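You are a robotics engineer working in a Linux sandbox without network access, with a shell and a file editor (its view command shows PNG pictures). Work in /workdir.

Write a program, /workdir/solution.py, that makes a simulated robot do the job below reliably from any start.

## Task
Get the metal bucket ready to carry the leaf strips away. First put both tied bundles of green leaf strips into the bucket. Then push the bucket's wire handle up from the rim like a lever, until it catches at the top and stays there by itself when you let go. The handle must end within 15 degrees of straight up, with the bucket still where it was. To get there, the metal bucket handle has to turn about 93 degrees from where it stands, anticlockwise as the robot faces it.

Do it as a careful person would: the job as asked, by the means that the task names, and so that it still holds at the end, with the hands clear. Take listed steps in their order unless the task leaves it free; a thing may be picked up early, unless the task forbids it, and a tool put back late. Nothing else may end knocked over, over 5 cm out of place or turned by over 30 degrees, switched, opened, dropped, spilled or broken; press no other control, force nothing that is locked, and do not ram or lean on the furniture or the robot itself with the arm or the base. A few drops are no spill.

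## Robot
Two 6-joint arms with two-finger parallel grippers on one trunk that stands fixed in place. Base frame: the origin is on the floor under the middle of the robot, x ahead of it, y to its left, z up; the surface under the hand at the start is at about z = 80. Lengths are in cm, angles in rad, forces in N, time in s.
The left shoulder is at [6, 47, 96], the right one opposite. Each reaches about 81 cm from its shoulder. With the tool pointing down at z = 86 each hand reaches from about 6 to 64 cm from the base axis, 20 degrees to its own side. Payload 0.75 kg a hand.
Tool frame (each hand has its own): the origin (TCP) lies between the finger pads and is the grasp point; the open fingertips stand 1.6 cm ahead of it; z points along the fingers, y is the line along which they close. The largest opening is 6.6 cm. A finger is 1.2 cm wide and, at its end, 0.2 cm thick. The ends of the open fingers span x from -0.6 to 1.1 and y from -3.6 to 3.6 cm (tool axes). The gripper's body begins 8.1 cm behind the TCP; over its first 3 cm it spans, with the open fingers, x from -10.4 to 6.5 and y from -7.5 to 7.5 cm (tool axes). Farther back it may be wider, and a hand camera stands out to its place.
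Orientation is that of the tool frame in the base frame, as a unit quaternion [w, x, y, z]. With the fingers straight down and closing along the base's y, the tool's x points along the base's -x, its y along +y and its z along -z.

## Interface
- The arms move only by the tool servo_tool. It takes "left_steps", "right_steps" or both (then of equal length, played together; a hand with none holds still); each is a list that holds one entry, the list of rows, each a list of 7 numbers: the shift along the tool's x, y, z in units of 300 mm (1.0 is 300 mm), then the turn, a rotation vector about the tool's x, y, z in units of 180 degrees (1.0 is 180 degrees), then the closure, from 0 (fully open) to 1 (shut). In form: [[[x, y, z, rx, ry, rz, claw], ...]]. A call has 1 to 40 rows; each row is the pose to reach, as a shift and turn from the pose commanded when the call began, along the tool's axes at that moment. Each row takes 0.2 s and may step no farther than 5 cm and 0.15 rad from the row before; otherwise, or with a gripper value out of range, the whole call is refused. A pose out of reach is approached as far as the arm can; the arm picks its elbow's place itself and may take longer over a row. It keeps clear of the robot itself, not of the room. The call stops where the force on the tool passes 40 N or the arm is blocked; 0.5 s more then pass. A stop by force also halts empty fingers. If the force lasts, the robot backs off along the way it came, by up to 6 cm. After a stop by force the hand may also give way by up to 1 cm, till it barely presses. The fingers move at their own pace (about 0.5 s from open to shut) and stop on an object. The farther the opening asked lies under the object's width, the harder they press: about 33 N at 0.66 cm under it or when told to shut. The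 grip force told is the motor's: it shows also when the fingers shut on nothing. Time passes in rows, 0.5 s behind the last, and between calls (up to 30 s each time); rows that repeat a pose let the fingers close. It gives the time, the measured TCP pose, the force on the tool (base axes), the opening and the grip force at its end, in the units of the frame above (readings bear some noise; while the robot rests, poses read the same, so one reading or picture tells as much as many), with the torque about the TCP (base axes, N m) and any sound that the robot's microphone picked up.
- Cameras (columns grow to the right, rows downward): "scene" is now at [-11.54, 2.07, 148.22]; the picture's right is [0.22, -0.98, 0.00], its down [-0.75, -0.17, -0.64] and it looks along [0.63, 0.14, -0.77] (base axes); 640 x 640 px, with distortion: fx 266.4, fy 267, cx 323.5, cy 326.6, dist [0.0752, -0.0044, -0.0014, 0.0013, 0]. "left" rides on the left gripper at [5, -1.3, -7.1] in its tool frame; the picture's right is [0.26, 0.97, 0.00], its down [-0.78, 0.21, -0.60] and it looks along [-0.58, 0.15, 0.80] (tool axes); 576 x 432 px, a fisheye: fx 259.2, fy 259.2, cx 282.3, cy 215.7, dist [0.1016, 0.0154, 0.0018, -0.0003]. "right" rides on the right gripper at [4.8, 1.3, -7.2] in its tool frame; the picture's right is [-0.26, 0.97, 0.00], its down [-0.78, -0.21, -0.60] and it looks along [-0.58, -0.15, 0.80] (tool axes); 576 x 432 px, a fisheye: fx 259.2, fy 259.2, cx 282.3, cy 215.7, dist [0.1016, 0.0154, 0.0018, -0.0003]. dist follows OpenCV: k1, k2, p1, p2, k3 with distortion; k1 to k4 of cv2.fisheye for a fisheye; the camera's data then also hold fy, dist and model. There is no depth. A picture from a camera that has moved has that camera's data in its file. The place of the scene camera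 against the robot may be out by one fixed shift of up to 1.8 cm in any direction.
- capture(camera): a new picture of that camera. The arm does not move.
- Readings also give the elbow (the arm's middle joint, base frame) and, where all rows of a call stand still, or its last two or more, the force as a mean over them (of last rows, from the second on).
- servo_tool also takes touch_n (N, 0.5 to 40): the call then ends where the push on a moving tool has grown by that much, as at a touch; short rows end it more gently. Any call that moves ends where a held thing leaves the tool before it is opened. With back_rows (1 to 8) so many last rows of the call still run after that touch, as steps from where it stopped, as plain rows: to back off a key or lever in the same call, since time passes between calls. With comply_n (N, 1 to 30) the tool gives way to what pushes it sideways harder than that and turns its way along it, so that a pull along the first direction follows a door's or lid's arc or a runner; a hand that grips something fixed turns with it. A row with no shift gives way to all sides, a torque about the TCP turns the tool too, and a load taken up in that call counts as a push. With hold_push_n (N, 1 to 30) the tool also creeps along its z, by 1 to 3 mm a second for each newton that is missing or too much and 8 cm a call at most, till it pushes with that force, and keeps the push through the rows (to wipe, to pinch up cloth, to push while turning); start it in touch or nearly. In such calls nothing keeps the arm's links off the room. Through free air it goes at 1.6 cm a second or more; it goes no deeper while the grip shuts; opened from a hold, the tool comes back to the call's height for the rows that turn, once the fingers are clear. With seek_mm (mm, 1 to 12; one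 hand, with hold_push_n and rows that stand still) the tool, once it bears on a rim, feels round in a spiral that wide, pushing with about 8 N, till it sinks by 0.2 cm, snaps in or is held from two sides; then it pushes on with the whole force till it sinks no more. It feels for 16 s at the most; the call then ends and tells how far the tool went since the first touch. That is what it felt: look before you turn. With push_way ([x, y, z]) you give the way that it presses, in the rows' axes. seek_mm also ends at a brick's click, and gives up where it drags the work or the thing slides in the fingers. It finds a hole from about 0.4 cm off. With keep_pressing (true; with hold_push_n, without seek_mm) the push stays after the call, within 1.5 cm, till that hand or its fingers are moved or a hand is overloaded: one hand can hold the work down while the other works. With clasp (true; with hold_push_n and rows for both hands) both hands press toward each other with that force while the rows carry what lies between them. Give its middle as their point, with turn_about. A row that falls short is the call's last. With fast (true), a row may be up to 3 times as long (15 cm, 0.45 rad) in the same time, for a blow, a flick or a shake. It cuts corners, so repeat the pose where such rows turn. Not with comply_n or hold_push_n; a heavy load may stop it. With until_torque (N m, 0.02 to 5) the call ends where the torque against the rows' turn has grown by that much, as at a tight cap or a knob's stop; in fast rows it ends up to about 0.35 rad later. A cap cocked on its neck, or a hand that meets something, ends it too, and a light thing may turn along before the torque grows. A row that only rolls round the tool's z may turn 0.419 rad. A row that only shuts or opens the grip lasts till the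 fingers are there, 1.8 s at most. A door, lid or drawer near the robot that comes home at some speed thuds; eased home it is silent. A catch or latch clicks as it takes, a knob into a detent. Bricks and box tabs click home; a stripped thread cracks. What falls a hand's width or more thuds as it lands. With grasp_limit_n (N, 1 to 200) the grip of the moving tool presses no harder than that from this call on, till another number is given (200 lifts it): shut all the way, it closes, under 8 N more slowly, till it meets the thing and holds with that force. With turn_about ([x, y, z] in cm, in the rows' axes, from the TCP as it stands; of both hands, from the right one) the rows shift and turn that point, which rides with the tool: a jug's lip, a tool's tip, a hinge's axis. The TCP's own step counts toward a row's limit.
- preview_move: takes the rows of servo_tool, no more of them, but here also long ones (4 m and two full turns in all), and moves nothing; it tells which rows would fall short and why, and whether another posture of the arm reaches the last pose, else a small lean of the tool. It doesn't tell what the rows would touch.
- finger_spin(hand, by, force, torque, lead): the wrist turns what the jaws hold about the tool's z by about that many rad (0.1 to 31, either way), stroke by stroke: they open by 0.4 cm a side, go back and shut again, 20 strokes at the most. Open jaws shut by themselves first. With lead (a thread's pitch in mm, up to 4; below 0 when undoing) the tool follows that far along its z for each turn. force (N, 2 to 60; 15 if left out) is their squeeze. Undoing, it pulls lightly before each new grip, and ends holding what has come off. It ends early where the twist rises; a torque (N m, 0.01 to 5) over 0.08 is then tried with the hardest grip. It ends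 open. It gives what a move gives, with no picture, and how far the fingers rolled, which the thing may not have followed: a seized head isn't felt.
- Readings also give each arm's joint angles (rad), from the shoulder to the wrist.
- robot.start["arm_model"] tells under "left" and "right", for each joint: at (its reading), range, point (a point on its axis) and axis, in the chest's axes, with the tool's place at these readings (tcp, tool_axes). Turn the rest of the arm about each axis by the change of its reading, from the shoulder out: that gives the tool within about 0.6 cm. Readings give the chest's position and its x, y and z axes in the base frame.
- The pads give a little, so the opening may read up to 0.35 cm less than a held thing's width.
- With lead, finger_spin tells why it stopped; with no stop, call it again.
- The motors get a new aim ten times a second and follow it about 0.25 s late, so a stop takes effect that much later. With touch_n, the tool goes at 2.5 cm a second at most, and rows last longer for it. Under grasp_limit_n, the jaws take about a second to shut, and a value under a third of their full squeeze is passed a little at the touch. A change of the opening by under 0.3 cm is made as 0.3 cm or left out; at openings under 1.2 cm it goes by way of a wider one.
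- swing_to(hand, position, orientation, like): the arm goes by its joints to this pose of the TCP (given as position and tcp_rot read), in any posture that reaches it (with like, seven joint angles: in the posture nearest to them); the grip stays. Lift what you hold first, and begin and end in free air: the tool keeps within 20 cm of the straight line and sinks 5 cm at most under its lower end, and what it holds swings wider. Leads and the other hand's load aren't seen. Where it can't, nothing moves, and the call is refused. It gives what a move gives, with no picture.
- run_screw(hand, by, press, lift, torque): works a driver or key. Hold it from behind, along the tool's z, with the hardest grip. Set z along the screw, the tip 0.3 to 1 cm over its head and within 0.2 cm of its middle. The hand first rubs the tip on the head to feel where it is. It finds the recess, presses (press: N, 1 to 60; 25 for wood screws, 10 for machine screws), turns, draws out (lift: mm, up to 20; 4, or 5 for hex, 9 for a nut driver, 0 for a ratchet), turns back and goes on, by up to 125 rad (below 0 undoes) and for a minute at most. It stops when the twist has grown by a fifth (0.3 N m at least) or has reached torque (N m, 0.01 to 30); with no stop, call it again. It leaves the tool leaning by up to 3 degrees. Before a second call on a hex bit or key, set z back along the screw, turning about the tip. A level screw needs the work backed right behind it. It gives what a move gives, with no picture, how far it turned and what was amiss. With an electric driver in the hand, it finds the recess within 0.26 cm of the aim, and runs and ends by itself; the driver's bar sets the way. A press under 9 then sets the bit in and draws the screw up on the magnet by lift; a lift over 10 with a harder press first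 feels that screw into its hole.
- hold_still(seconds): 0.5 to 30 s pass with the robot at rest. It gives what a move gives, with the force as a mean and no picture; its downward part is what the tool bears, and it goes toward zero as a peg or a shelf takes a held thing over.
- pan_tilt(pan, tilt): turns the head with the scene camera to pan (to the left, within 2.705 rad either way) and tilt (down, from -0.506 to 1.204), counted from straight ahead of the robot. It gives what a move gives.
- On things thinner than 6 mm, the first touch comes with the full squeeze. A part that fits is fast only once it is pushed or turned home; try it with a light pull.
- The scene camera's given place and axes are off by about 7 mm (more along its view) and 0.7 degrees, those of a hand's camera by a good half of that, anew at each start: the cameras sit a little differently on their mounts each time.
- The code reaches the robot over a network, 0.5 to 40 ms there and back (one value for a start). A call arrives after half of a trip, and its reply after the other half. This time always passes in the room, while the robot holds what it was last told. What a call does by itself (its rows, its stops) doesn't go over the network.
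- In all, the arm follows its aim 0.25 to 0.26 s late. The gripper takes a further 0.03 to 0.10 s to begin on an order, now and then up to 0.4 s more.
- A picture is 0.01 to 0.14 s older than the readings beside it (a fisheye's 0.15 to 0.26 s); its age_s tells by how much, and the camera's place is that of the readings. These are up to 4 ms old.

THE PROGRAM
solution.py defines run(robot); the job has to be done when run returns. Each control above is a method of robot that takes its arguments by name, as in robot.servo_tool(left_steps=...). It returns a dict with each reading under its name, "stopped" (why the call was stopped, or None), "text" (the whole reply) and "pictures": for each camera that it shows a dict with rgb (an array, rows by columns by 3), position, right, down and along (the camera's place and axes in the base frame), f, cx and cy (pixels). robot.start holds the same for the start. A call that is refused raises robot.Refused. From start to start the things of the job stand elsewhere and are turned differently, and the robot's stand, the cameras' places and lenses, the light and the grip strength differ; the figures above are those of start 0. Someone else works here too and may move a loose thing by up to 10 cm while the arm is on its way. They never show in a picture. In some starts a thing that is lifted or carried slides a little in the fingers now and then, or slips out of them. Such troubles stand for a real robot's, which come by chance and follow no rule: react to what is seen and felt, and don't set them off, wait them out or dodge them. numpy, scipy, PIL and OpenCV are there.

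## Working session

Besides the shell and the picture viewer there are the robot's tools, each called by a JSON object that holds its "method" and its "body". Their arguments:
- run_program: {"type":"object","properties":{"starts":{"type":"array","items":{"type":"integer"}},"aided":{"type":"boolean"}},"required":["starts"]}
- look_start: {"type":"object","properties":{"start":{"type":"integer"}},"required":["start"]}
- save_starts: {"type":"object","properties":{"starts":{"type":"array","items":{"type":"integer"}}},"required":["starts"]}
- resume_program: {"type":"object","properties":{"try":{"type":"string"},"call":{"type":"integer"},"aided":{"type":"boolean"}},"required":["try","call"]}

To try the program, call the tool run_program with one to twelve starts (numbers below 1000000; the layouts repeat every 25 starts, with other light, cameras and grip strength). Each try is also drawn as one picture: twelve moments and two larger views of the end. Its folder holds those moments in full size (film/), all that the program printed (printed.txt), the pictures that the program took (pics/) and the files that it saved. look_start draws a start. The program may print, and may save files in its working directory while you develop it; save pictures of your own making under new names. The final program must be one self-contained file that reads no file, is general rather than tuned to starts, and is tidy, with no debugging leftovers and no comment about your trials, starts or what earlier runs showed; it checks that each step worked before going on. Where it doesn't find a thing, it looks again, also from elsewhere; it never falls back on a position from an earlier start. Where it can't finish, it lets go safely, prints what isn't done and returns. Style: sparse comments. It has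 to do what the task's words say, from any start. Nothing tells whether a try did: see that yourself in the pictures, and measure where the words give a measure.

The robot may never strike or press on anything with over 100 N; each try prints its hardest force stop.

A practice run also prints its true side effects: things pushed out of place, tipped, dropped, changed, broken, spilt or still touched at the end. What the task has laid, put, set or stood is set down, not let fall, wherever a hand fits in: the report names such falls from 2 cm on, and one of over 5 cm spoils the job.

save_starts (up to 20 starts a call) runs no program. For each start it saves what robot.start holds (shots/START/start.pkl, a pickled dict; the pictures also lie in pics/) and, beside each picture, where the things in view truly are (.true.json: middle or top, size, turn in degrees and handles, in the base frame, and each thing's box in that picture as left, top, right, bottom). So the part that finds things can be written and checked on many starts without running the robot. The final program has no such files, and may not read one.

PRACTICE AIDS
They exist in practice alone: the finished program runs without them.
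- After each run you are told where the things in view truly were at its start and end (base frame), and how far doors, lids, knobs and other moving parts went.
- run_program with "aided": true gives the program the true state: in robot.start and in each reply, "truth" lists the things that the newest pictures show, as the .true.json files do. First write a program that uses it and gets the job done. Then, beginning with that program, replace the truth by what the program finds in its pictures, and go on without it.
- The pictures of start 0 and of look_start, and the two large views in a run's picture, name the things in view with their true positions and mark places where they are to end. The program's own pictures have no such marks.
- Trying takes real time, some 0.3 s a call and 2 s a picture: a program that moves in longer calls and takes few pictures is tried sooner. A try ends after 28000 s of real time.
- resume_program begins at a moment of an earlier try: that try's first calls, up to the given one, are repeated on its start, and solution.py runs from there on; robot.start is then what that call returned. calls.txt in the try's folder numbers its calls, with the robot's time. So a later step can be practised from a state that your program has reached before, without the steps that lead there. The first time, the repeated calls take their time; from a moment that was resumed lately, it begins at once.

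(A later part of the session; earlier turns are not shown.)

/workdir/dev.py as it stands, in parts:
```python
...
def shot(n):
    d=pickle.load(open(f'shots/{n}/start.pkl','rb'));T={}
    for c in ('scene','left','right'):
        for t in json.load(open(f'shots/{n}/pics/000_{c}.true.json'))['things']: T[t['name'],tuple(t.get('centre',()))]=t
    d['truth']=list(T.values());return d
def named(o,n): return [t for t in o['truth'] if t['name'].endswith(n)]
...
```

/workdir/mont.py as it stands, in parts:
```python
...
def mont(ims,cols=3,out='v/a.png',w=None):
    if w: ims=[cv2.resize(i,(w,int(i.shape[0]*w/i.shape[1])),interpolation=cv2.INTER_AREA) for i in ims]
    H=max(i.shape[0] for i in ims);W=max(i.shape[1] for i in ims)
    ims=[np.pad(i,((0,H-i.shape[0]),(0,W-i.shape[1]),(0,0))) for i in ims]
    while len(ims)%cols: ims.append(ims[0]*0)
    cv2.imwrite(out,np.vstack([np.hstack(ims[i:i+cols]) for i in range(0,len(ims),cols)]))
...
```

```bash
cd /workdir && cat src/e_task.py; cat src/z_dev.py; cat build.sh ed.py
```

```text
# ---------------------------------------------------------------- the bundles

def load_of(hold):
    return placed(held_pose(hold), BUNDLE_SHAPE)


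class Loader:
    """Puts the bundles into the bucket.

    The hand does not fit down to the bucket's floor, so it holds a bundle aslant by one end
    and sets the other end down.
    """

    def __init__(self, arm):
        self.arm, self.room = arm, arm.room
        self.laid = self.slipped_in = self.misses = 0
        self.hold = None
        self.sighted = self.end_holds = self.hold_costs = self.gap_needed = None

    def outward(self):
        return bearing(self.room.centre - self.arm.offset - SHOULDER[self.arm.side])

    def hover(self, out, height, pitch, roll):
        """Go over the bucket, as near to this pose as the arm can."""
        arm, azimuth = self.arm, self.outward()
        back, rise, swing = grid(range(0, 14, 2), [-2, 0, 2, 4], np.arange(0, 35, 5) * DEG)
        p = self.room.centre + np.outer(out - back, heading(azimuth)) + np.outer(RIM_Z + height + rise, UP)
        q = arm.solve(p, tool_axes(azimuth, pitch + swing, roll))
        cost = crowding(arm.clearance(q) - 3) + 0.1 * (back + abs(rise)) + 2 * swing
        arm.travel(q[(cost + 1e3 * (joint_room(q) < 0.08)).argmin()])

    def sight_bucket(self):
        """Set the hand right against the bucket, and work out which holds fit into it."""
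        for out, height in ((-7, 11), (-12, 12), (-3, 14)):
            self.hover(out, height, 20 * DEG, 0.0)
            if self.arm.align(lip_outline):
                break
        else:
            raise Trouble("the hand camera does not find the bucket's rim")
        holds = np.stack(grid([END_GRASP, END_GRASP + 0.6], GRASP_RISE, np.arange(20, 41, 5) * DEG), -1)
        gaps = np.array([self.way_in(hold)[1] for hold in holds])
        costs = crowding(gaps) - crowding(gaps.max()) + 0.8 * (holds[:, 0] - END_GRASP)
        self.end_holds, self.hold_costs = holds[costs < 1.5], costs[costs < 1.5]
        self.gap_needed = min(2.0, 0.5 * max(gaps))
        self.sighted = self.room.centre
        note("holds", gaps, costs)  # DEV

    def way_in(self, hold):
        """Postures that take the held bundle's foot down to the floor, and their least gap."""
        arm, azimuth, load = self.arm, self.outward(), load_of(hold)
        out, pitch = grid(np.r_[-10:-1, -1:6.1:0.5], np.r_[10:60:2.5, 60:80:5] * DEG)
        # Rolled one way and then the other, the hand sets the two feet apart.
        roll = 26 * DEG * (-1) ** self.laid
        axes = tool_axes(azimuth, pitch, roll)
        drop = (axes[:, 2] @ load.T).min(1)
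        level = self.room.centre + np.outer(out, heading(azimuth)) - np.outer(drop, UP)
        within = norm((placed((level, axes), load) - self.room.centre)[..., :2]).max(1) < RIM_R
        changes = 0.02 * ((out[:, None] - out) ** 2 + ((pitch[:, None] - pitch) / (5 * DEG)) ** 2)
        total, layers = np.zeros(len(out)), []
        for foot in np.linspace(RIM_Z + 5, FLOOR_Z, 16):
            q = arm.solve(level + foot * UP, axes)
            gap, usable = np.zeros(len(q)), (joint_room(q) > 0) & (within | (foot > RIM_Z + 2))
            gap[usable] = self.room.bucket_gap(arm.whole(q[usable], load, RELEASE_OPENING))
            options = total[:, None] + changes
            total = options.min(0) + crowding(gap) + 0.5 * (0.25 - joint_room(q)).clip(0)
            layers.append((q, gap, options.argmin(0)))
        on_end = abs(axes[:, 2] @ held_pose(hold)[1][:, 0]) > np.cos(18 * DEG)
        total += on_end - 0.06 * drop
        state, path, gaps = total.argmin(), [], []
        for q, gap, previous in layers[::-1]:
            path.append(q[state])
            gaps.append(gap[state])
            state = previous[state]
        self.info = (out[total.argmin()], pitch[total.argmin()] / DEG)  # DEV
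        return np.array(path[::-1]), min(gaps)

    def grasp_costs(self, bundles, holds, leans):
        p, axes = grasp_pose(bundles, holds, leans)
        q = np.array([self.arm.solve(p + rise * UP, axes) for rise in (0, HOVER / 2, HOVER)])
        room = joint_room(q).min(0)
        gap, usable = np.zeros(len(p)), room > 0.02
        if usable.any():
            body = self.arm.body(q[:, usable])
            fingers = placed(self.arm.pose_at(q[:, usable]), finger_shape(FULL_OPEN))
            gap[usable] = np.min([self.room.gap(body), self.room.gap(fingers) + 1,
                                  body[..., 2].min(-1) - BENCH_Z + 0.5], (0, 1))
        return 2 * crowding(gap) + 2 * (0.15 - room).clip(0) + 20 * np.square(leans)

    def best_grasp(self, bundle):
        """The cost, the bundle headed toward the hand, the hold and the hand's sideways lean."""
        others = np.stack(grid([0, 3, END_GRASP], GRASP_RISE, np.arange(-30, 31, 15) * DEG), -1)
        holds = np.vstack([self.end_holds, others])
        extra = np.r_[self.hold_costs, 2.5 + 0.05 * others[:, 0] + abs(others[:, 2] - 15 * DEG)]
        end, which, lean = grid([0, np.pi], range(len(holds)), np.arange(-10, 11, 5) * DEG)
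        headed = bundle + np.outer(end, UP)
        cost = self.grasp_costs(headed, holds[which], lean) + extra[which]
        best = cost.argmin()
        return cost[best], headed[best], holds[which[best]], lean[best]

    def measure(self, view, bundle, spread):
        """The bundle's place from close by, or None if it does not lie about there."""
        tcp = self.arm.pose()[0]

        def pose_of(x):
            middle, axes = lying_pose(x[..., :3])
            hand_error = tcp + x[..., 5:6] * UP, from_vec(x[..., 3:6] * [1, 1, 0])
            return joined(hand_error, (middle - tcp, axes * (LEAFY + x[..., None, 6:] * [0, 1, 0])))

        x, share = view.fit(bundle_outline, pose_of, np.r_[bundle, 0, 0, 0, 0],
                            [spread, spread, 5 * DEG, DEG, DEG, 0.3, 0.06], 20, 5)
        note("measure", x[:2], x[2:5] / DEG, x[5:], share, view=view)  # DEV
        return x[:3] if share > 0.63 else None

    def pick(self, bundle):
        """Take a bundle up, following it if it has been moved."""
        arm, room = self.arm, self.room
        others = [b for b in room.bundles if b is not bundle]
        for _ in range(5):
            room.bundles = others
            cost, bundle, hold, lean = self.best_grasp(bundle)
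            note("grasp", cost, bundle[:2], bundle[2] / DEG, hold[0], hold[2] / DEG, lean / DEG)  # DEV
            if cost > 20:
                raise Trouble("a bundle lies where the hand cannot take it")
            room.bundles = others + [bundle]
            p, axes = grasp_pose(bundle, hold, lean)
            arm.claw = 0.0
            arm.travel(arm.solve(p + HOVER * UP, axes))
            room.bundles = others
            seen = self.measure(arm.look(), bundle, 1.2)
            if seen is not None and (abs(seen - bundle) > [2, 2, 10 * DEG]).any():
                bundle = seen
            elif seen is not None and self.close_on(seen, hold, lean):
                return
            else:
                bundle = self.find_again(bundle)
        raise Trouble("a bundle could not be gripped")

    def find_again(self, bundle):
        near = norm(CELLS - bundle[:2]) < 14
        for other in self.room.bundles:
            near &= norm(CELLS - other[:2]) > 3.5
        found = self.room.bundles_in(self.arm.look(), near)
        if not found:
            raise Trouble("a bundle was not where it had been")
        return found[0]

    def close_on(self, bundle, hold, lean):
        """Go down, grip if the bundle is still between the fingers, and come up again."""
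        arm = self.arm
        p, axes = grasp_pose(bundle, hold, lean)
        try:
            for rise, slack in ((3.5, 1.5), (0.0, 1.0)):
                arm.slide(p + rise * UP, axes, pace=1.5, within=0.4 + 0.05 * rise)
                seen = self.measure(arm.look(), bundle, 0.6)
                if seen is None or norm(grasp_pose(seen, hold, lean)[0] - p) > slack:
                    return False
                bundle = seen
                p, axes = grasp_pose(bundle, hold, lean)
            middle, frame = lying_pose(bundle)
            self.hold = np.r_[((arm.pose()[0] - middle) @ frame)[::2], hold[2]]
            arm.grip(1.0)
            if not arm.holds():
                arm.grip(0.0)
        finally:
            arm.slide(arm.pose()[0] * [1, 1, 0] + (p[2] + HOVER) * UP, axes, pace=1.5)
        return arm.holds()

    def check_hold(self):
        """See how the bundle sits in the fingers now."""
        arm = self.arm
        tcp = arm.pose()[0]
        over_bucket = norm((tcp - self.room.centre)[:2]) < RIM_R
        if not arm.holds():
            self.slipped_in += over_bucket
            raise Trouble("a bundle slipped out of the fingers")
        view = arm.look()
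        before = self.hold  # DEV
        self.hold = find_hold(view, arm.pose(), self.hold, self.laid and over_bucket and tcp[2] < RIM_Z + 8)
        note("hold", before / [1, 1, DEG], self.hold / [1, 1, DEG], self.arm.opening(), view=view)  # DEV
        LOG[-1]["hold"] = (self.arm.pose(), before)  # DEV

    def set_down(self):
        """Lay the held bundle on a free part of the bench, where it can be taken by its end."""
        arm, load = self.arm, load_of(self.hold)
        along, _, tilt = self.hold
        if tilt > np.pi / 2:
            along, tilt = -along, tilt - np.pi
        flat = np.array([along, GRASP_RISE, np.clip(tilt, -35 * DEG, 35 * DEG)])
        x, y, yaw = grid([-4, -1, 2], range(24, 57, 4), np.arange(0, 360, 20) * DEG)
        spots = self.room.centre + np.c_[x, y, yaw]
        retake = [self.grasp_costs(spots + end * UP, self.end_holds[self.hold_costs.argmin()], 0.0)
                  for end in (0, np.pi)]
        cost = (self.grasp_costs(spots, flat, 0.0) + 2 * np.min(retake, 0)
                + crowding(self.room.gap(placed(lying_pose(spots), BUNDLE_SHAPE)) - 2)
                + 0.3 * norm(arm.solve(*grasp_pose(spots, flat)) - arm.posture()))
        p, axes = grasp_pose(spots[cost.argmin()], flat)
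        note("set down", cost.min(), spots[cost.argmin()] / [1, 1, DEG])  # DEV
        touch = p + (BENCH_Z - placed((p, axes), load)[:, 2].min()) * UP
        arm.travel(arm.solve(touch + HOVER * UP, axes), load)
        try:
            arm.slide(touch + UP, axes, pace=1.5)
            self.touch_down(p, axes)
            arm.grip(0.0)
        finally:
            arm.slide(touch + HOVER * UP, axes)

    def touch_down(self, lowest, axes):
        """Sink in small steps till the bundle bears the hand up, or the hand is at its lowest."""
        arm = self.arm
        z = arm.pose()[0][2]
        while arm.pose()[0][2] > lowest[2] + 0.3 and arm.pose()[0][2] - z < 1.3:
            z -= 0.7
            arm.follow(arm.solve(np.r_[lowest[:2], z], axes), learn=False)

    def carry(self, path, legs, pace):
        """Follow a path, watching that the bundle as it is held still clears the bucket."""
        for leg in np.array_split(np.arange(len(path)), legs):
            ahead = placed(self.arm.pose_at(path[leg[0]:]), load_of(self.hold))
            if self.room.bucket_gap(ahead).min() < 0.5:
                raise Trouble("a bundle shifted in the fingers")
            self.arm.follow(path[leg], pace)
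            self.check_hold()

    def deliver(self):
        """Bring the held bundle into the bucket; leave off where the way has to be planned anew."""
        arm, room = self.arm, self.room
        self.check_hold()
        path, gap = self.way_in(self.hold)
        note("way in", gap, self.info)  # DEV
        if gap < self.gap_needed:
            self.set_down()
            return
        planned, centre = load_of(self.hold), room.centre
        legs = 1 + int(norm(arm.pose_at(path[0])[0] - arm.pose()[0]) / 20)
        self.carry(arm.route(path[0], planned), legs, 2.4)
        room.look()
        if norm(load_of(self.hold) - planned).max() > 3 or norm(room.centre - centre) > 0.5:
            return
        p, axes = arm.pose_at(path[-1])
        try:
            self.carry(path[1:-1], 3, 1.6)
            drop = placed((p, axes), load_of(self.hold))[:, 2].min() - FLOOR_Z
            if drop > gap:
                raise Trouble("a bundle shifted in the fingers")
            self.touch_down(p - (drop + np.clip(gap - drop - 0.7, 0.3, 1.2)) * UP, axes)
            note("touch", arm.pose()[0] - p + drop * UP, view=arm.look())  # DEV
            arm.grip(1 - RELEASE_OPENING / FULL_OPEN)
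            self.laid += 1
        finally:
            above = np.flatnonzero(arm.pose_at(path)[0][:, 2] > arm.pose()[0][2])
            arm.follow(path[max(above, default=0)::-1], pace=2.0)

    def count_inside(self):
        """Look down into the bucket. Bundles laid one on the other show as one."""
        self.arm.claw = 0.0
        self.hover(0, 8, 35 * DEG, 160 * DEG)
        view = self.arm.look()
        green, _, _, shown = from_above(view, FLOOR_Z + BUNDLE[2])
        inside = norm(CELLS - self.room.centre[:2]) < FOOT_R + 2
        share = (green * shown > 0.4)[inside].sum() * CELL ** 2 / BUNDLE[:2].prod()
        note("inside", share, shown[inside].mean(), view=view)  # DEV
        return max(self.laid, 1 + (share > 1.45)) if share > 0.4 else 0

    def search(self):
        """Look over the bench with the hand's camera."""
        arm, room = self.arm, self.room
        for x, y in ((8, 24), (-8, 26), (-8, 45)):
            arm.travel(arm.solve(room.centre + [x, y, RIM_Z + 6], tool_axes(0.0, 10 * DEG)))
            room.bundles = room.bundles_in(arm.look())
            if room.bundles:
                return True
        return False

    def step(self):
        """Take the job one bundle further; tell whether both are in the bucket."""
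        arm, room = self.arm, self.room
        if not arm.holds():
            arm.park()
            room.survey()
            note("bundles", *[b / [1, 1, DEG] for b in room.bundles])  # DEV
            if self.sighted is None or norm(room.centre - self.sighted) > 1.5:
                self.sight_bucket()
            if self.laid >= 2 or not room.bundles:
                self.laid = self.count_inside()
                if self.laid >= 2:
                    return True
            if not room.bundles and not self.search():
                if self.laid and self.slipped_in:
                    return True
                raise Trouble("a bundle cannot be found")
            farthest_first = sorted(room.bundles, key=lambda b: -norm(b[:2] - room.centre[:2]))
            self.misses += 1
            self.pick(farthest_first[(self.misses - 1) % len(farthest_first)])
            self.misses = 0
        self.deliver()
        return False

    def let_go(self):
        if self.arm.holds():
            self.set_down()
        self.arm.park()
        return True


# ---------------------------------------------------------------- the handle

def push_handle(arm, bite, goal):
    """Bring the shut fingertips under the handle's crown and push it round to the goal angle."""
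    room, start, side = arm.room, abs(arm.room.handle), np.sign(arm.room.handle)
    short_of_crown = 10 * DEG
    out = heading(-side * (np.pi / 2 + short_of_crown))

    def tip_at(r, z, pitch=68 * DEG):
        axes = tool_axes(bearing(-out), pitch, np.pi)
        return room.centre + r * out + z * UP - axes @ [FINGER_TOP, 0, TIP], axes

    def under(angle, depth):
        axes = tool_axes(bearing(-out), np.interp(angle / DEG, [0, 50], [55, 72]) * DEG, np.pi)
        wire = room.centre + HINGE_Z * UP + turn(0, side * angle) @ handle_arc(-short_of_crown)
        return wire - axes @ [FINGER_TOP + WIRE + FINGER_SLOPE * depth, 0, TIP - depth], axes

    def outline(eye):
        return np.vstack([lip_outline(eye), wire_outline(eye, room.handle)])

    arm.claw = 1.0
    for r, z in ((RIM_R + 6, RIM_Z + 3), (RIM_R + 8, RIM_Z + 6)):
        arm.travel(arm.solve(*tip_at(r, z, 80 * DEG)))
        if arm.align(outline):
            break
    else:
        raise Trouble("the hand camera does not find the bucket's rim")
    try:
        if start > 80 * DEG:
            # The wire stands out from the rim by less than a centimetre.
            r, low = RIM_R + 0.15 - bite, HINGE_Z - 3.5
            arm.slide(*tip_at(HANDLE_R + 2.5, low))
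            for z in (low, HINGE_Z - 1.5, RIM_Z - 1.8, RIM_Z + 0.5):
                arm.slide(*tip_at(r, z), pace=0.8, within=[1.0, 0.12, 0.4])
            arm.slide(*tip_at(r - 0.5, RIM_Z + 1.6), pace=0.6, within=[1.0, 0.3, 0.3])
            note("tip", view=arm.look())  # DEV
            start, depth = 70 * DEG, 0.8
        else:
            start, depth = start + 10 * DEG, 2.0
            p, axes = under(start, depth)
            arm.travel(arm.solve(p - 5 * axes[:, 2], axes))
            arm.slide(p, axes, pace=1.0)
        # Fingers that slide on under the wire while it is still low would drag the bucket along.
        angles, depths = np.linspace(start, goal, 11), depth + (2.0 - depth) * np.linspace(0, 1, 11) ** 1.5
        poses = list(map(under, angles, depths))
        arm.follow([arm.solve(*pose) for pose in poses[:4]], pace=0.8)  # DEV
        arm.follow([arm.solve(*pose) for pose in poses[4:7]], pace=0.8)  # DEV
        poses = poses[7:]  # DEV
        arm.follow([arm.solve(*pose) for pose in poses[:-1]], pace=0.8)
        arm.slide(*poses[-1], pace=0.4, within=[1.0, 0.3, 0.3])
        note("top", view=arm.look())  # DEV
    finally:
        p, axes = arm.pose()
        arm.slide(p + 2 * out - 2 * axes[:, 2], axes, pace=1.0)
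        arm.slide(p + 4 * out - 8 * axes[:, 2], axes)
    room.handle = 0.0


class Lifter:
    """Pushes the handle up, and again if it does not stay."""

    def __init__(self, room, arms):
        self.room, self.arms, self.pushes = room, arms, 0

    def angle(self):
        for arm in self.arms.values():
            arm.park()
        for head in (None, (0.2, 0.7), (-0.2, 0.7)):
            view = self.room.look(head)
            angle = find_handle(view, self.room.centre)
            note("handle", view.info)  # DEV
            if angle is not None:
                return angle
        raise Trouble("the handle is not in sight")

    def stands(self):
        return abs(self.angle()) < 14 * DEG

    def step(self):
        angle = self.room.handle = self.angle()
        if abs(angle) < 9 * DEG:
            return True
        retries = min(self.pushes, 3)
        self.pushes += 1
        push_handle(self.arms["right" if angle > 0 else "left"], 0.25 * retries, (2 - 2 * retries) * DEG)
        return False


def persist(step, tries):
    for _ in range(tries):
        try:
            if step():
                return True
        except Trouble as trouble:
            print("Setback:", trouble)
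    return False


def run(robot):
    room = Room(robot)
    arms = {side: Arm(robot, room, side) for side in SHOULDER}
    loader, lifter = Loader(arms["left"]), Lifter(room, arms)
    if not persist(loader.step, 18):
        persist(loader.let_go, 3)
        print("Not done: the bundles are not both in the bucket, and the handle has not been raised.")
    elif persist(lifter.step, 6) or persist(lifter.stands, 2):
        print("Done: both bundles are in the bucket and its handle stands upright.")
    else:
        print("Not done: both bundles are in the bucket, but its handle does not stand upright.")


import pickle
LOG, LINES = [], []
np.set_printoptions(precision=2, suppress=True, linewidth=200)
def fmt(a):
    return a if isinstance(a, str) else str(np.round(np.array(a, float), 2).tolist()).replace(' ', '')
def truth():
    T = next((o['truth'] for o in LOG[::-1] if 'truth' in o), [])
    return ' '.join('%s%s' % ({'bundle': 'b', 'bucket': 'K', 'handle': 'H'}[t['name'][-6:]], fmt(t['now'] if 'now' in t else t['centre'] + [t['yaw'], t['tilt'], t['foot_top_z'][0]])) for t in T if t['name'][-6:] in ('bundle', 'bucket', 'handle'))
def note(*a, view=None):
    LINES.append('%d ' % (len(LOG) - 1) + ' '.join(map(fmt, a)) + ('  T: ' + truth() if view is not None else ''))
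    if view is not None and LOG: LOG[-1]['view'] = (a[0] if a[0] not in SHOULDER else a[1], view.eye, view.axes, view.wood, getattr(view, 'debug', None), view.shown > .5)
def trace(arm, q):
    LINES.append('  . %d t%s %s goal %s err %s q %s lead %s F %s' % (len(LOG) - 1, arm.reading.get('time'), arm.side[0], fmt(arm.pose_at(q)[0].round(1)), fmt(arm.pose()[0] - arm.pose_at(q)[0]), fmt(((arm.posture() - q) / DEG).round(1)), fmt((arm.lead[:, 1] / DEG).round(1)), fmt(arm.reading[arm.side + '_force'])))
class Spy:
    def __init__(s, r): s.r = r; s.start = r.start; s.Refused = r.Refused; LOG.append(dict(r.start))
    def __getattr__(s, n):
        def f(**k):
            o = getattr(s.r, n)(**k); LOG.append(dict(o))
            if n == 'servo_tool':
                extra = [l for l in o['text'].split('\n') if l and not l.startswith(('left_', 'right_', 'chest', 'head', 'time')) and 'allow' not in l and 'stops so far' not in l]
                if extra: note('!!', *extra)
            return o
        return f
_run = run
def run(robot):
    global print
    import builtins
    print = lambda *a: (builtins.print(*a), note('PRINT', *map(str, a)))
    try: _run(Spy(robot))
    finally:
        open('trace.txt', 'w').write('\n'.join(LINES) + '\n'); pickle.dump(LOG, open('log.pkl', 'wb'))
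#!/bin/bash
cd /workdir
if [ "$1" = final ]; then cat src/a_geo.py src/b_vision.py src/c_find.py src/d_arm.py src/e_task.py | grep -v '# DEV$' > solution.py
else cat src/a_geo.py src/b_vision.py src/c_find.py src/d_arm.py src/e_task.py src/z_dev.py > solution.py; fi
python -m py_compile solution.py; wc -l solution.py
class F:
    def __init__(s,n): s.p='/workdir/src/'+n+'.py';s.s=open(s.p).read()
    def rep(s,a,b):
        assert s.s.count(a)==1,(s.s.count(a),a);s.s=s.s.replace(a,b);s.save()
    def between(s,a,b,new):
        i=s.s.index(a);j=s.s.index(b,i) if b else len(s.s);s.s=s.s[:i]+new+s.s[j:];s.save()
    def save(s): open(s.p,'w').write(s.s)
```

```bash
cd /workdir && ls; ls runs; for f in dev.py tr.py show.py dz.py bk.py t9.py t16.py t17.py; do echo "#### $f"; cat $f; done
```

```text
__pycache__
arm0.py
bk.py
build.sh
camerr.py
col.py
depth.py
dev.py
dz.py
ed.py
exp.py
fake.py
feas.py
fing.py
hk.py
jerr.py
kin.py
mont.py
ov.py
pics
runs
shots
show.py
solution.py
src
start0
summ.py
t1.py
t10.py
t11.py
t12.py
t13.py
t14.py
t15.py
t16.py
t17.py
t2.py
t3.py
t4.py
t5.py
t6.py
t7.py
t8.py
t9.py
tab.py
tr.py
v
003_start0
004_start0
004_start16
005_start0
005_start16
006_start14
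006_start16
007_start0
008_start0
008_start1
008_start14
009_start14
009_start17
009_start3
010_start12
010_start14
010_start20
010_start4
010_start7
010_start9
011_start12
011_start14
011_start16
011_start2
011_start22
011_start3
#### dev.py
import pickle,json,sys,glob,time
from mont import mont
import numpy as np
np.set_printoptions(precision=2,suppress=True,linewidth=220,sign=' ',floatmode='fixed')
def quat_R(q): return Rotation.from_quat([q[1],q[2],q[3],q[0]]).as_matrix()
def shot(n):
    d=pickle.load(open(f'shots/{n}/start.pkl','rb'));T={}
    for c in ('scene','left','right'):
        for t in json.load(open(f'shots/{n}/pics/000_{c}.true.json'))['things']: T[t['name'],tuple(t.get('centre',()))]=t
    d['truth']=list(T.values());return d
def named(o,n): return [t for t in o['truth'] if t['name'].endswith(n)]
def draw(v,k=2,pts=(),im=None):
    if im is None: im=cv2.resize(v.lens['rgb'][...,::-1],None,fx=k,fy=k,interpolation=cv2.INTER_CUBIC)
    if hasattr(v,'debug'):
        p,n,e,pose=v.debug
        for u in e: cv2.circle(im,tuple(((u+.5)*k).astype(int)),1,(0,255,0),-1)
        for u in v.project(placed(pose,p)): cv2.circle(im,tuple(((u+.5)*k).astype(int)),1,(0,0,255),-1)
    if len(pts):
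        for u in v.project(np.array(pts)): cv2.circle(im,tuple(((u+.5)*k).astype(int)),1,(255,255,0),-1)
    return im
#### tr.py
import sys,re,glob
for d in sorted(glob.glob('runs/'+sys.argv[1]+'*'),key=lambda s:int(s.split('start')[1])):
    print('==',d);seen=set()
    for l in open(d+'/trace.txt'):
        l=l.rstrip()
        if '  T: ' in l:
            a,b=l.split('  T: ');new=[t for t in b.split() if t not in seen];keep=re.search(sys.argv[2],a) if len(sys.argv)>2 else True
            if keep: seen|=set(new)
            l=a+' | '+' '.join(new).replace('.0,',',')
        else: keep=re.search(sys.argv[2],l) if len(sys.argv)>2 else not l.startswith('  .') and ' travel' not in l
        if keep: print(l[:210])
#### show.py
exec(open('solution.py').read()+open('dev.py').read())
L=pickle.load(open(glob.glob('runs/'+sys.argv[1]+'*')[0]+'/log.pkl','rb'));ims=[]
for i in map(int,sys.argv[2:]):
    o=L[i];pic=list(o['pictures'].values())[0];v=View(pic,(0,0));tag=''
    if 'view' in o:
        tag,v.eye,v.axes,w,dbg,sh=o['view']
        if dbg: v.debug=dbg
    im=draw(v,1);cv2.putText(im,f'{i} {tag}',(5,20),0,.7,(0,255,255),2);ims.append(im)
mont(ims,3 if len(ims)>4 else 2)
#### dz.py
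exec(open('solution.py').read()+open('dev.py').read())
for d in sorted(glob.glob('runs/'+sys.argv[1]+'*')):
    L=pickle.load(open(d+'/log.pkl','rb'));s=d[5:];T=open(d+'/trace.txt').read().split('\n')
    for i,o in enumerate(L):
        if 'hold' in o: last=i
        if 'view' in o and o['view'][0]=='touch':
            tool=L[last]['hold'][0];h=np.array(eval([l for l in T if l.startswith('%d hold'%last)][0].split()[3]))*[1,1,DEG]
            t=min(named(L[last],'bundle'),key=lambda t:norm(t['centre']-tool[0]));t2=min(named(o,'bundle'),key=lambda t:norm(t['centre']-tool[0]));P=joined(tool,held_pose(h))
            K=np.array(named(L[i+2],'bucket')[0]['centre'])-named(L[0],'bucket')[0]['centre']
            s+=' | t%.0f i%.0f/%d dz%.1f > over%s i%d f%.1f c%.1f K%.1f F%.0f'%(h[2]/DEG,np.degrees(np.arcsin(abs(P[1][2,0]))),t['tilt'],placed(P,BUNDLE_SHAPE)[:,2].min()-t['foot_top_z'][0],eval([l for l in T if l.startswith('%d touch'%i)][0].split()[2])[2],t2['tilt'],t2['foot_top_z'][0],t2['centre'][2]-81.7,norm(K),max(norm(np.array(k['left_force'])) for k in L[last-5:i+2] if 'left_force' in k))
    print(s)
#### bk.py
exec(open('solution.py').read()+open('dev.py').read())
for d in sys.argv[1:]:
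    L=pickle.load(open(f'runs/{d}/log.pkl','rb'));print(d)
    for i,o in enumerate(L):
        if 'view' in o and o['view'][0]=='touch':
            for j in (i,i+1,i+2):
                rd=next(k for k in L[j::-1] if 'left_position' in k);K=np.array(named(L[0],'bucket')[0]['centre'])*[1,1,0]
                print(' ',j,fmt((rd['left_position']-K).round(1)),rd['left_width'],*['%s y%d t%d f%.1f'%(fmt((t['centre']-K).round(1)),t['yaw'],t['tilt'],t['foot_top_z'][0]) for t in named(L[j],'bundle')],[l for l in L[j]['text'].split('\n') if 'thud' in l or 'sound' in l])
#### t9.py
exec(open('solution.py').read()+open('dev.py').read())
class Fake:
    def __init__(s,n): s.start=shot(n)
    def capture(s,camera): return s.start
for n in map(int,sys.argv[1:]) if len(sys.argv)>1 else range(25):
    r=Fake(n);room=Room(r);room.survey();arm=Arm(r,room,'left');arm.offset=room.centre-np.r_[named(r.start,'bucket')[0]['centre'][:2],0]
    L=Loader(arm);L.hover=lambda *a:0;arm.align=lambda o:True;L.sight_bucket()
    s=f'{n:2d}'
    B=sorted(room.bundles,key=lambda b:-norm(b[:2]-room.centre[:2]))
    for i,b in enumerate(B):
        L.laid=i;room.bundles=B[i+1:];c,b,h,l=L.best_grasp(b);s+=f' | {c:.1f} y{b[2]/DEG:.0f} a{h[0]} t{h[2]/DEG:.0f} l{l/DEG:.0f}'
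        path,g=L.way_in(h);s+=f' g{g:.1f}'
        if g>L.gap_needed:
            p,ax=grasp_pose(b,h,l);q=arm.solve(p+HOVER*UP,ax);arm.posture=lambda:q;t=time.time()
            R=arm.route(path[0],load_of(h));m=placed(arm.pose_at(R),load_of(h)).mean(-2)-room.centre
            s+=f' x{m[0,0]:.0f}:{m[:,0].min():.0f}..{m[:,0].max():.0f} len{norm(np.diff(m,axis=0)).sum():.0f} j{abs(np.diff(R,axis=0)).max():.2f} {" ".join(LINES[-1].split()[3::2])} {time.time()-t:.1f}s'
    print(s)
#### t16.py
exec(open('solution.py').read()+open('dev.py').read())
class Fake:
    def __init__(s,n): s.start=shot(n)
    def capture(s,camera): return s.start
P=np.array([[-16,12],[-16,8],[-16,0],[-16,-8],[-16,-12],[-12,-12],[-4,-12],[-12,12]])+[30.5,35.5];A=[];E=[]
for n in range(25):
    r=Fake(n);room=Room(r);room.survey();K=np.r_[named(r.start,'bucket')[0]['centre'][:2],0]
    A.append(sample(room.clutter,((P+room.centre[:2]-CELLS[0,0])/CELL)[:,::-1]))
    for t in named(r.start,'bundle'):
        c=t['centre']-K;b=min(room.bundles,key=lambda b:norm((b-room.centre-c)[:2]));pts=placed(lying_pose(np.r_[c[:2],t['yaw']*DEG]),BUNDLE_SHAPE)[:,:2]
        g=norm((abs(pts-[30.5,35.5])-[16,12]).clip(0)).min();e=(b-room.centre-c)[:2]
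        if g<4.5 or norm(e)>1: E.append('%d gap%.1f err%s'%(n,g,fmt(e.round(1))))
A=np.array(A);print(A.min(0),np.median(A,0),A.max(0),sep='\n');print(*E,sep='; ')
#### t17.py
exec(open('solution.py').read()+open('dev.py').read())
class Fake:
    def __init__(s,n): s.start=shot(n)
    def capture(s,camera): return s.start
def fine(opening):
    back, rim, outer, side = grid(np.linspace(0, 1, 10), [-1, 1], [0, 1], [-1, 1])
    return np.c_[0.25 - 0.4 * back + rim * (0.7 + 2.2 * back),side * (opening / 2 + outer * (0.3 + 2.8 * back)), TIP - 6.8 * back]
for n in range(25):
    r=Fake(n);room=Room(r);K=room.centre=np.r_[named(r.start,'bucket')[0]['centre'][:2],0];arm=Arm(r,room,'left')
    d=abs(CELLS-K[:2]-[30.5,35.5])-[16,12];room.clutter=(norm(d.clip(0))+d.max(-1).clip(None,0)+2).astype(np.float32)
    B=[np.r_[t['centre'][:2],t['yaw']*DEG] for t in named(r.start,'bundle')];B.sort(key=lambda b:-norm(b[:2]-K[:2]))
    L=Loader(arm);L.hover=lambda *a:0;arm.align=lambda o:True;L.sight_bucket();s=f'{n:2d}';show=False
    for i,b in enumerate(B):
        room.bundles=B[i+1:];c,b,h,l=L.best_grasp(b);P=placed(grasp_pose(b,h,l),fine(6.6));P=P[P[:,2]<85.3]
        d=abs(P[:,:2]-K[:2]-[30.5,35.5])-[16,12];g=(norm(d.clip(0))+d.max(-1).clip(None,0)).min();show|=g<2.5 or c>2
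        s+=f' | {c:.1f} y{b[2]/DEG:.0f} a{h[0]} t{h[2]/DEG:.0f} l{l/DEG:.0f} lip{g:.1f}'
    if show: print(s)
```

```bash
cd /workdir && python dz.py 011; python dz.py 009; python tr.py 011 'touch|inside|PRINT|!!' | cut -c1-260 | head -80
```

```text
011_start12 | t19 i51/57 dz-0.0 > over-1.0 i45 f80.4 c5.3 K0.0 F34 | t32 i60/63 dz-0.2 > over-1.32 i51 f80.3 c5.8 K0.0 F35
011_start14 | t19 i50/52 dz-0.5 > over-0.17 i54 f80.6 c6.3 K0.0 F23 | t39 i69/73 dz-0.2 > over2.23 i74 f82.9 c9.4 K0.0 F31
011_start16 | t23 i55/58 dz-0.5 > over-1.47 i48 f80.3 c5.5 K0.0 F19 | t20 i52/56 dz-0.1 > over-1.56 i46 f80.3 c5.4 K0.0 F24
011_start2 | t16 i51/58 dz0.1 > over-1.38 i44 f80.3 c5.2 K0.0 F24 | t23 i52/55 dz-0.5 > over-1.01 i52 f80.3 c5.8 K0.0 F26
011_start22 | t29 i58/63 dz-0.3 > over-0.81 i57 f80.3 c6.1 K0.0 F25 | t25 i55/63 dz0.5 > over-0.91 i53 f80.4 c6.0 K0.1 F27
011_start3 | t29 i56/61 dz-0.2 > over-0.91 i57 f80.3 c6.2 K0.0 F16 | t32 i59/53 dz-1.4 > over-1.02 i54 f80.8 c6.4 K0.0 F24
009_start14 | t48 i83/90 dz-0.1 > over-0.34 i82 f80.4 c6.9 K0.0 F35 | t46 i83/83 dz-0.0 > over0.93 i81 f81.2 c7.8 K0.0 F32
009_start17 | t31 i58/59 dz-0.1 > over-1.83 i46 f80.4 c5.5 K0.0 F26 | t37 i63/64 dz-0.0 > over-2.14 i47 f80.4 c5.5 K0.0 F21
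009_start3 | t31 i60/61 dz-0.3 > over-2.22 i45 f80.4 c5.4 K0.0 F24 | t33 i57/56 dz-0.5 > over-1.49 i51 f80.4 c5.9 K0.0 F30
== runs/011_start2
34 touch [0.11,-0.16,-1.38] | b[39.6,-2.6,86.9,-92,44,80.3] K[36,-2,93,0,0,80.0] b[42.1,16.6,81.3,-174,0,80.0] H93.0
67 touch [0.42,0.09,-1.01] | b[39.3,-2.7,81.7,-95,0,80.4] b[36.3,-5.7,87.5,163,52,80.3]
74 inside 1.28 0.82 | b[34.9,-4.3,83.7,-174,15,80.4]
95 PRINT Done: both bundles are in the bucket and its handle stands upright.
== runs/011_start3
31 touch [0.38,-0.27,-0.91] | b[39.4,-3.7,87.9,-98,57,80.3] K[36,-2,93,0,0,80.0] b[46,27.8,81.3,-98,0,80.0] H93.0
79 touch [0.19,0.02,-1.02] | b[35.8,-3.3,81.7,-94,180,80.4] b[35.5,-6.3,88.1,165,54,80.8]
86 inside 1.07 0.7 | b[35.7,-3.3,81.7,-94,180,80.4] b[35.9,-5.9,84.3,-172,0,83.0]
107 PRINT Done: both bundles are in the bucket and its handle stands upright.
== runs/011_start12
31 touch [0.1,-0.02,-1.0] | b[48.9,-2,87,91,45,80.4] K[46,-2,93,0,0,80.0] b[41.7,23,81.3,-170,0,80.0] H93.0
65 touch [0.54,-0.05,-1.32] | b[48.8,-2.8,81.7,90,0,80.4] b[45.5,-4.8,87.5,-12,51,80.3]
66 !! left hand out of reach, approached as far as the arm can: row 1 (row 1: the arm can't take that pose from this posture; short by 0.0 cm and 0.052 rad)
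67 PRINT Setback: a pose was out of reach
71 inside 1.23 0.69 | b[44.8,-3.5,83.7,16,15,80.4]
71 PRINT Setback: there is no clear way for the arm
75 inside 1.32 0.72 | 
75 PRINT Setback: there is no clear way for the arm
79 inside 1.36 0.75 | 
79 PRINT Setback: there is no clear way for the arm
83 inside 1.32 0.76 | 
83 PRINT Setback: there is no clear way for the arm
87 inside 1.35 0.76 | 
87 PRINT Setback: there is no clear way for the arm
91 inside 1.38 0.78 | 
91 PRINT Setback: there is no clear way for the arm
95 inside 1.38 0.78 | 
95 PRINT Setback: there is no clear way for the arm
99 inside 1.38 0.78 | 
99 PRINT Setback: there is no clear way for the arm
103 inside 1.33 0.78 | 
103 PRINT Setback: there is no clear way for the arm
107 inside 1.35 0.77 | 
107 PRINT Setback: there is no clear way for the arm
111 inside 1.38 0.78 | 
111 PRINT Setback: there is no clear way for the arm
115 inside 1.36 0.78 | 
115 PRINT Setback: there is no clear way for the arm
119 inside 1.35 0.78 | 
119 PRINT Setback: there is no clear way for the arm
123 inside 1.35 0.77 | 
123 PRINT Setback: there is no clear way for the arm
127 inside 1.39 0.78 | 
127 PRINT Setback: there is no clear way for the arm
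131 inside 1.32 0.78 | 
131 PRINT Setback: there is no clear way for the arm
132 PRINT Not done: the bundles are not both in the bucket, and the handle has not been raised.
== runs/011_start14
27 touch [-0.07,0.11,-0.17] | b[42.9,-11.6,88,-101,54,80.6] K[41,-12,93,0,0,80.0] b[42.9,12.6,81.3,-174,0,80.0] H93.0
29 !! the left forearm leant on something, up to 7 N
57 touch [0.41,-0.08,2.23] | b[42.4,-13.4,81.7,-110,0,80.4] b[42.1,-16.8,91.1,3,74,82.9]
64 inside 1.22 0.6 | b[42.2,-13.2,81.7,-111,0,80.4] b[44.1,-15.8,84,43,27,80.4]
85 PRINT Done: both bundles are in the bucket and its handle stands upright.
== runs/011_start16
39 touch [0.11,-0.03,-1.47] | b[38.5,1.9,87.2,82,48,80.3] K[36,3,93,0,0,80.0] b[35.1,24.4,81.3,20,0,80.0] H93.0
74 touch [0.49,0.08,-1.56] | b[38.4,1.7,81.7,70,0,80.4] b[35,-1.1,87.1,-23,46,80.3]
81 inside 1.33 0.74 | b[34.4,0.3,83.9,-10,16,80.4]
103 PRINT Done: both bundles are in the bucket and its handle stands upright.
== runs/011_start22
32 touch [0.53,-0.2,-0.81] | b[38.5,-3.6,87.8,71,57,80.3] K[36,-2,93,0,0,80.0] b[47.2,28.5,81.3,-90,0,80.0] H93.0
70 touch [0.58,0.0,-0.91] | b[37,-4.2,81.7,51,0,80.4] K[36,-2.1,93,0,0,80.0] b[34,-5.8,87.7,-24,53,80.4]
77 inside 1.38 0.76 | b[36.9,-4.2,81.7,51,0,80.4] b[36.3,-5.5,84.3,-3,0,83.0]
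98 PRINT Done: both bundles are in the bucket and its handle stands upright.
```

```bash
cd /workdir && python tr.py 011 'holds|grasp|way in' | cut -c1-170; python tr.py 011_start14 'hold |^  \. (2[0-9]) ' | cut -c1-190 | head -24
```

```text
== runs/011_start2
3 holds [2.46,2.66,2.87,3.12,3.41,2.24,2.42,2.64,2.91,3.21] [0.39,0.27,0.17,0.08,0.0,1.03,0.9,0.76,0.64,0.54]
3 grasp 0.87 [35.0,34.0] 210.0 6.0 20.0 0.0
12 way in 2.24 [5.0,35.0]
38 grasp 1.75 [40.0,18.5] 7.5 6.0 20.0 5.0
48 way in 2.66 [5.0,35.0]
== runs/011_start3
3 holds [2.46,2.66,2.87,3.12,3.41,2.24,2.42,2.64,2.91,3.21] [0.39,0.27,0.17,0.08,0.0,1.03,0.9,0.76,0.64,0.54]
3 grasp 0.23 [34.0,35.0] 105.0 6.0 30.0 0.0
12 way in 2.82 [5.0,32.5]
35 grasp 4.41 [45.5,29.0] 262.5 6.0 -15.0 5.0
44 way in 0.22 [6.0,37.5]
53 grasp 0.23 [38.0,35.0] 82.5 6.0 30.0 0.0
62 way in 2.76 [5.5,32.5]
== runs/011_start12
3 holds [1.96,2.39,2.78,3.12,3.41,2.02,2.41,2.63,2.9,3.2] [0.8,0.43,0.21,0.08,0.0,1.22,0.9,0.77,0.64,0.54]
3 grasp 1.09 [48.0,35.5] 165.0 6.0 20.0 -5.0
12 way in 2.31 [4.5,32.5]
35 grasp 0.42 [42.0,25.0] 187.5 6.0 30.0 0.0
44 way in 3.12 [4.0,30.0]
== runs/011_start14
3 holds [0.74,0.84,0.84,1.05,1.07,0.84,0.87,1.11,1.08,1.26] [1.42,1.1,1.08,0.48,0.45,1.57,1.49,0.81,0.89,0.48]
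3 grasp 1.7 [39.0,30.0] 180.0 6.0 20.0 0.0
12 way in 0.85 [2.0,37.5]
31 grasp 0.72 [43.0,11.5] 187.5 6.0 35.0 0.0
40 way in 1.06 [3.5,42.5]
== runs/011_start16
3 holds [2.46,2.66,2.87,3.12,3.41,2.24,2.42,2.64,2.91,3.21] [0.39,0.27,0.17,0.08,0.0,1.03,0.9,0.76,0.64,0.54]
3 grasp 0.61 [28.0,46.0] 15.0 6.0 20.0 0.0
9 grasp 0.85 [37.5,42.0] 195.0 6.0 20.0 -5.0
18 way in 2.74 [4.5,35.0]
43 grasp 2.76 [33.0,23.5] 22.5 6.0 20.0 0.0
52 way in 2.5 [5.5,37.5]
== runs/011_start22
3 holds [2.46,2.66,2.87,3.12,3.41,2.24,2.42,2.64,2.91,3.21] [0.39,0.27,0.17,0.08,0.0,1.03,0.9,0.76,0.64,0.54]
3 grasp 0.23 [30.5,42.0] -75.0 6.0 30.0 0.0
12 way in 2.77 [5.0,32.5]
36 grasp 3.56 [46.0,28.0] 90.0 6.0 35.0 -10.0
38 grasp 5.23 [48.37,26.93] 271.96 6.6 25.0 -5.0
50 way in 2.21 [6.0,35.0]
== runs/011_start14
12 hold [5.79,0.95,20.0] [5.5,1.86,22.57] 3.26 | b[38.8,31.2,88.1,175,1,86.8] K[41,-12,93,0,0,80.0] b[42.9,12.6,81.3,-174,0,80.0] H93.0
14 hold [5.5,1.86,22.57] [5.46,1.89,20.79] 3.26 | b[41.8,11.7,113.1,-143,66,107.2]
16 hold [5.46,1.89,20.79] [5.32,2.04,19.45] 3.21 | b[42.6,-2.8,123.9,-158,91,116.0]
18 hold [5.32,2.04,19.45] [5.32,2.07,20.01] 3.21 | b[42.9,-11.7,118.7,-158,90,110.7]
  . 20 t36.3 l goal [41.5,-12.3,114.3] err [-0.05,-0.02,-0.03] q [0.0,-0.1,0.3,-0.5,-0.3,0.9] lead [-1.3,-0.5] F [-6.0,10.3,-2.8]
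21 hold [5.32,2.07,20.01] [5.27,2.12,18.68] 3.21 | b[42.7,-11.7,109.1,-129,75,101.0]
  . 22 t38.8 l goal [43.6,-15.8,104.2] err [0.04,-0.0,-0.03] q [0.1,0.0,0.1,-0.5,-0.1,0.7] lead [-1.3,-0.4] F [3.1,-3.1,6.4]
23 hold [5.27,2.12,18.68] [5.23,2.14,17.94] 3.21 | b[44.5,-14.6,98.9,-120,70,90.8]
  . 24 t41.2 l goal [42.5,-14.1,95.5] err [0.16,0.14,-0.74] q [0.1,1.4,-1.9,0.2,1.5,-0.2] lead [-1.3,-0.4] F [5.6,-7.5,4.2]
25 hold [5.23,2.14,17.94] [5.33,2.19,18.88] 3.21 | b[42.8,-11,89.8,-98,52,82.6]
  . 26 t42.6 l goal [42.8,-14.5,94.1] err [-0.07,0.11,-1.03] q [0.0,0.8,-0.1,-0.0,0.5,0.2] lead [-1.3,-1.2] F [9.3,-13.0,4.4]
  . 29 t48.2 l goal [40.8,-11.0,123.9] err [0.45,-0.63,-2.63] q [0.0,1.3,1.5,-0.0,-0.5,0.2] lead [-1.3,-1.2] F [10.8,-18.5,5.8]
40 hold [6.04,1.01,35.0] [6.06,1.71,40.03] 3.21 | b[42.8,12.8,87.3,-173,1,85.9]
42 hold [6.06,1.71,40.03] [6.06,1.72,40.37] 3.19 | b[39.4,7.9,115,-158,57,110.3]
44 hold [6.06,1.72,40.37] [6.03,1.98,38.59] 3.19 | b[38.8,-6.8,129.4,-179,100,123.4]
46 hold [6.03,1.98,38.59] [5.98,2.14,37.72] 3.19 | b[39.5,-14,118.6,69,100,110.5]
49 hold [5.98,2.14,37.72] [5.99,2.06,36.86] 3.19 | b[42.4,-13.4,81.7,-110,0,80.4] b[39.9,-13,108.8,38,87,100.6]
51 hold [5.99,2.06,36.86] [6.0,2.04,37.4] 3.19 | b[42.2,-16.7,99,26,82,90.7]
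53 hold [6.0,2.04,37.4] [6.24,2.13,38.95] 3.16 | b[41.7,-15.4,91.2,1,73,82.9]
```

```bash
cd /workdir && cat mont.py && ./build.sh && python - <<'E'
exec(open('solution.py').read()+open('dev.py').read())
import collections
C=collections.Counter()
for n in range(25):
    s=shot(n);K=np.array(named(s,'bucket')[0]['centre'])*[1,1,0]
    for t in s['truth']:
        if 'centre' in t and not t['name'].endswith(('bundle','bucket')): C[t['name'],tuple((t['centre']-K).round(0)),tuple(t.get('size',())),t.get('yaw')]+=1
for k,v in list(C.items())[:40]: print(k[0],np.array(k[1]),k[2],k[3],v)
print(len(C))
L=pickle.load(open('runs/011_start22/log.pkl','rb'))
ims=[]
for i,o in enumerate(L):
    if 'view' in o and o['view'][0]=='measure' and i>36: print(i); ims.append(list(o['pictures'].values())[0]['rgb'][...,::-1].copy())
sc=cv2.resize(L[0]['pictures']['scene']['rgb'][150:366,130:418,::-1],None,fx=2,fy=2,interpolation=cv2.INTER_CUBIC)
mont([sc]+ims[:3],2)
E
```

```text
import sys,cv2,numpy as np
def mont(ims,cols=3,out='v/a.png',w=None):
    if w: ims=[cv2.resize(i,(w,int(i.shape[0]*w/i.shape[1])),interpolation=cv2.INTER_AREA) for i in ims]
    H=max(i.shape[0] for i in ims);W=max(i.shape[1] for i in ims)
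    ims=[np.pad(i,((0,H-i.shape[0]),(0,W-i.shape[1]),(0,0))) for i in ims]
    while len(ims)%cols: ims.append(ims[0]*0)
    cv2.imwrite(out,np.vstack([np.hstack(ims[i:i+cols]) for i in range(0,len(ims),cols)]))
if __name__=='__main__':
    mont([cv2.imread(f) for f in sys.argv[2:]],int(sys.argv[1]))
1167 solution.py
metal bucket handle [  0.00  -9.00 104.00] () None 25
leaf trimming [ 18.00 -46.00  80.00] (5.6, 0.9, 0.5) 25.0 10
part of a fresh leaf strip [ 16.00 -30.00  80.00] () None 7
cabbage seedling [ 23.00  40.00  86.00] (5.0, 8.2, 12.5) 0.0 9
part of a fresh leaf strip [ 16.00 -29.00  80.00] () None 5
5
38
40
45
47
```

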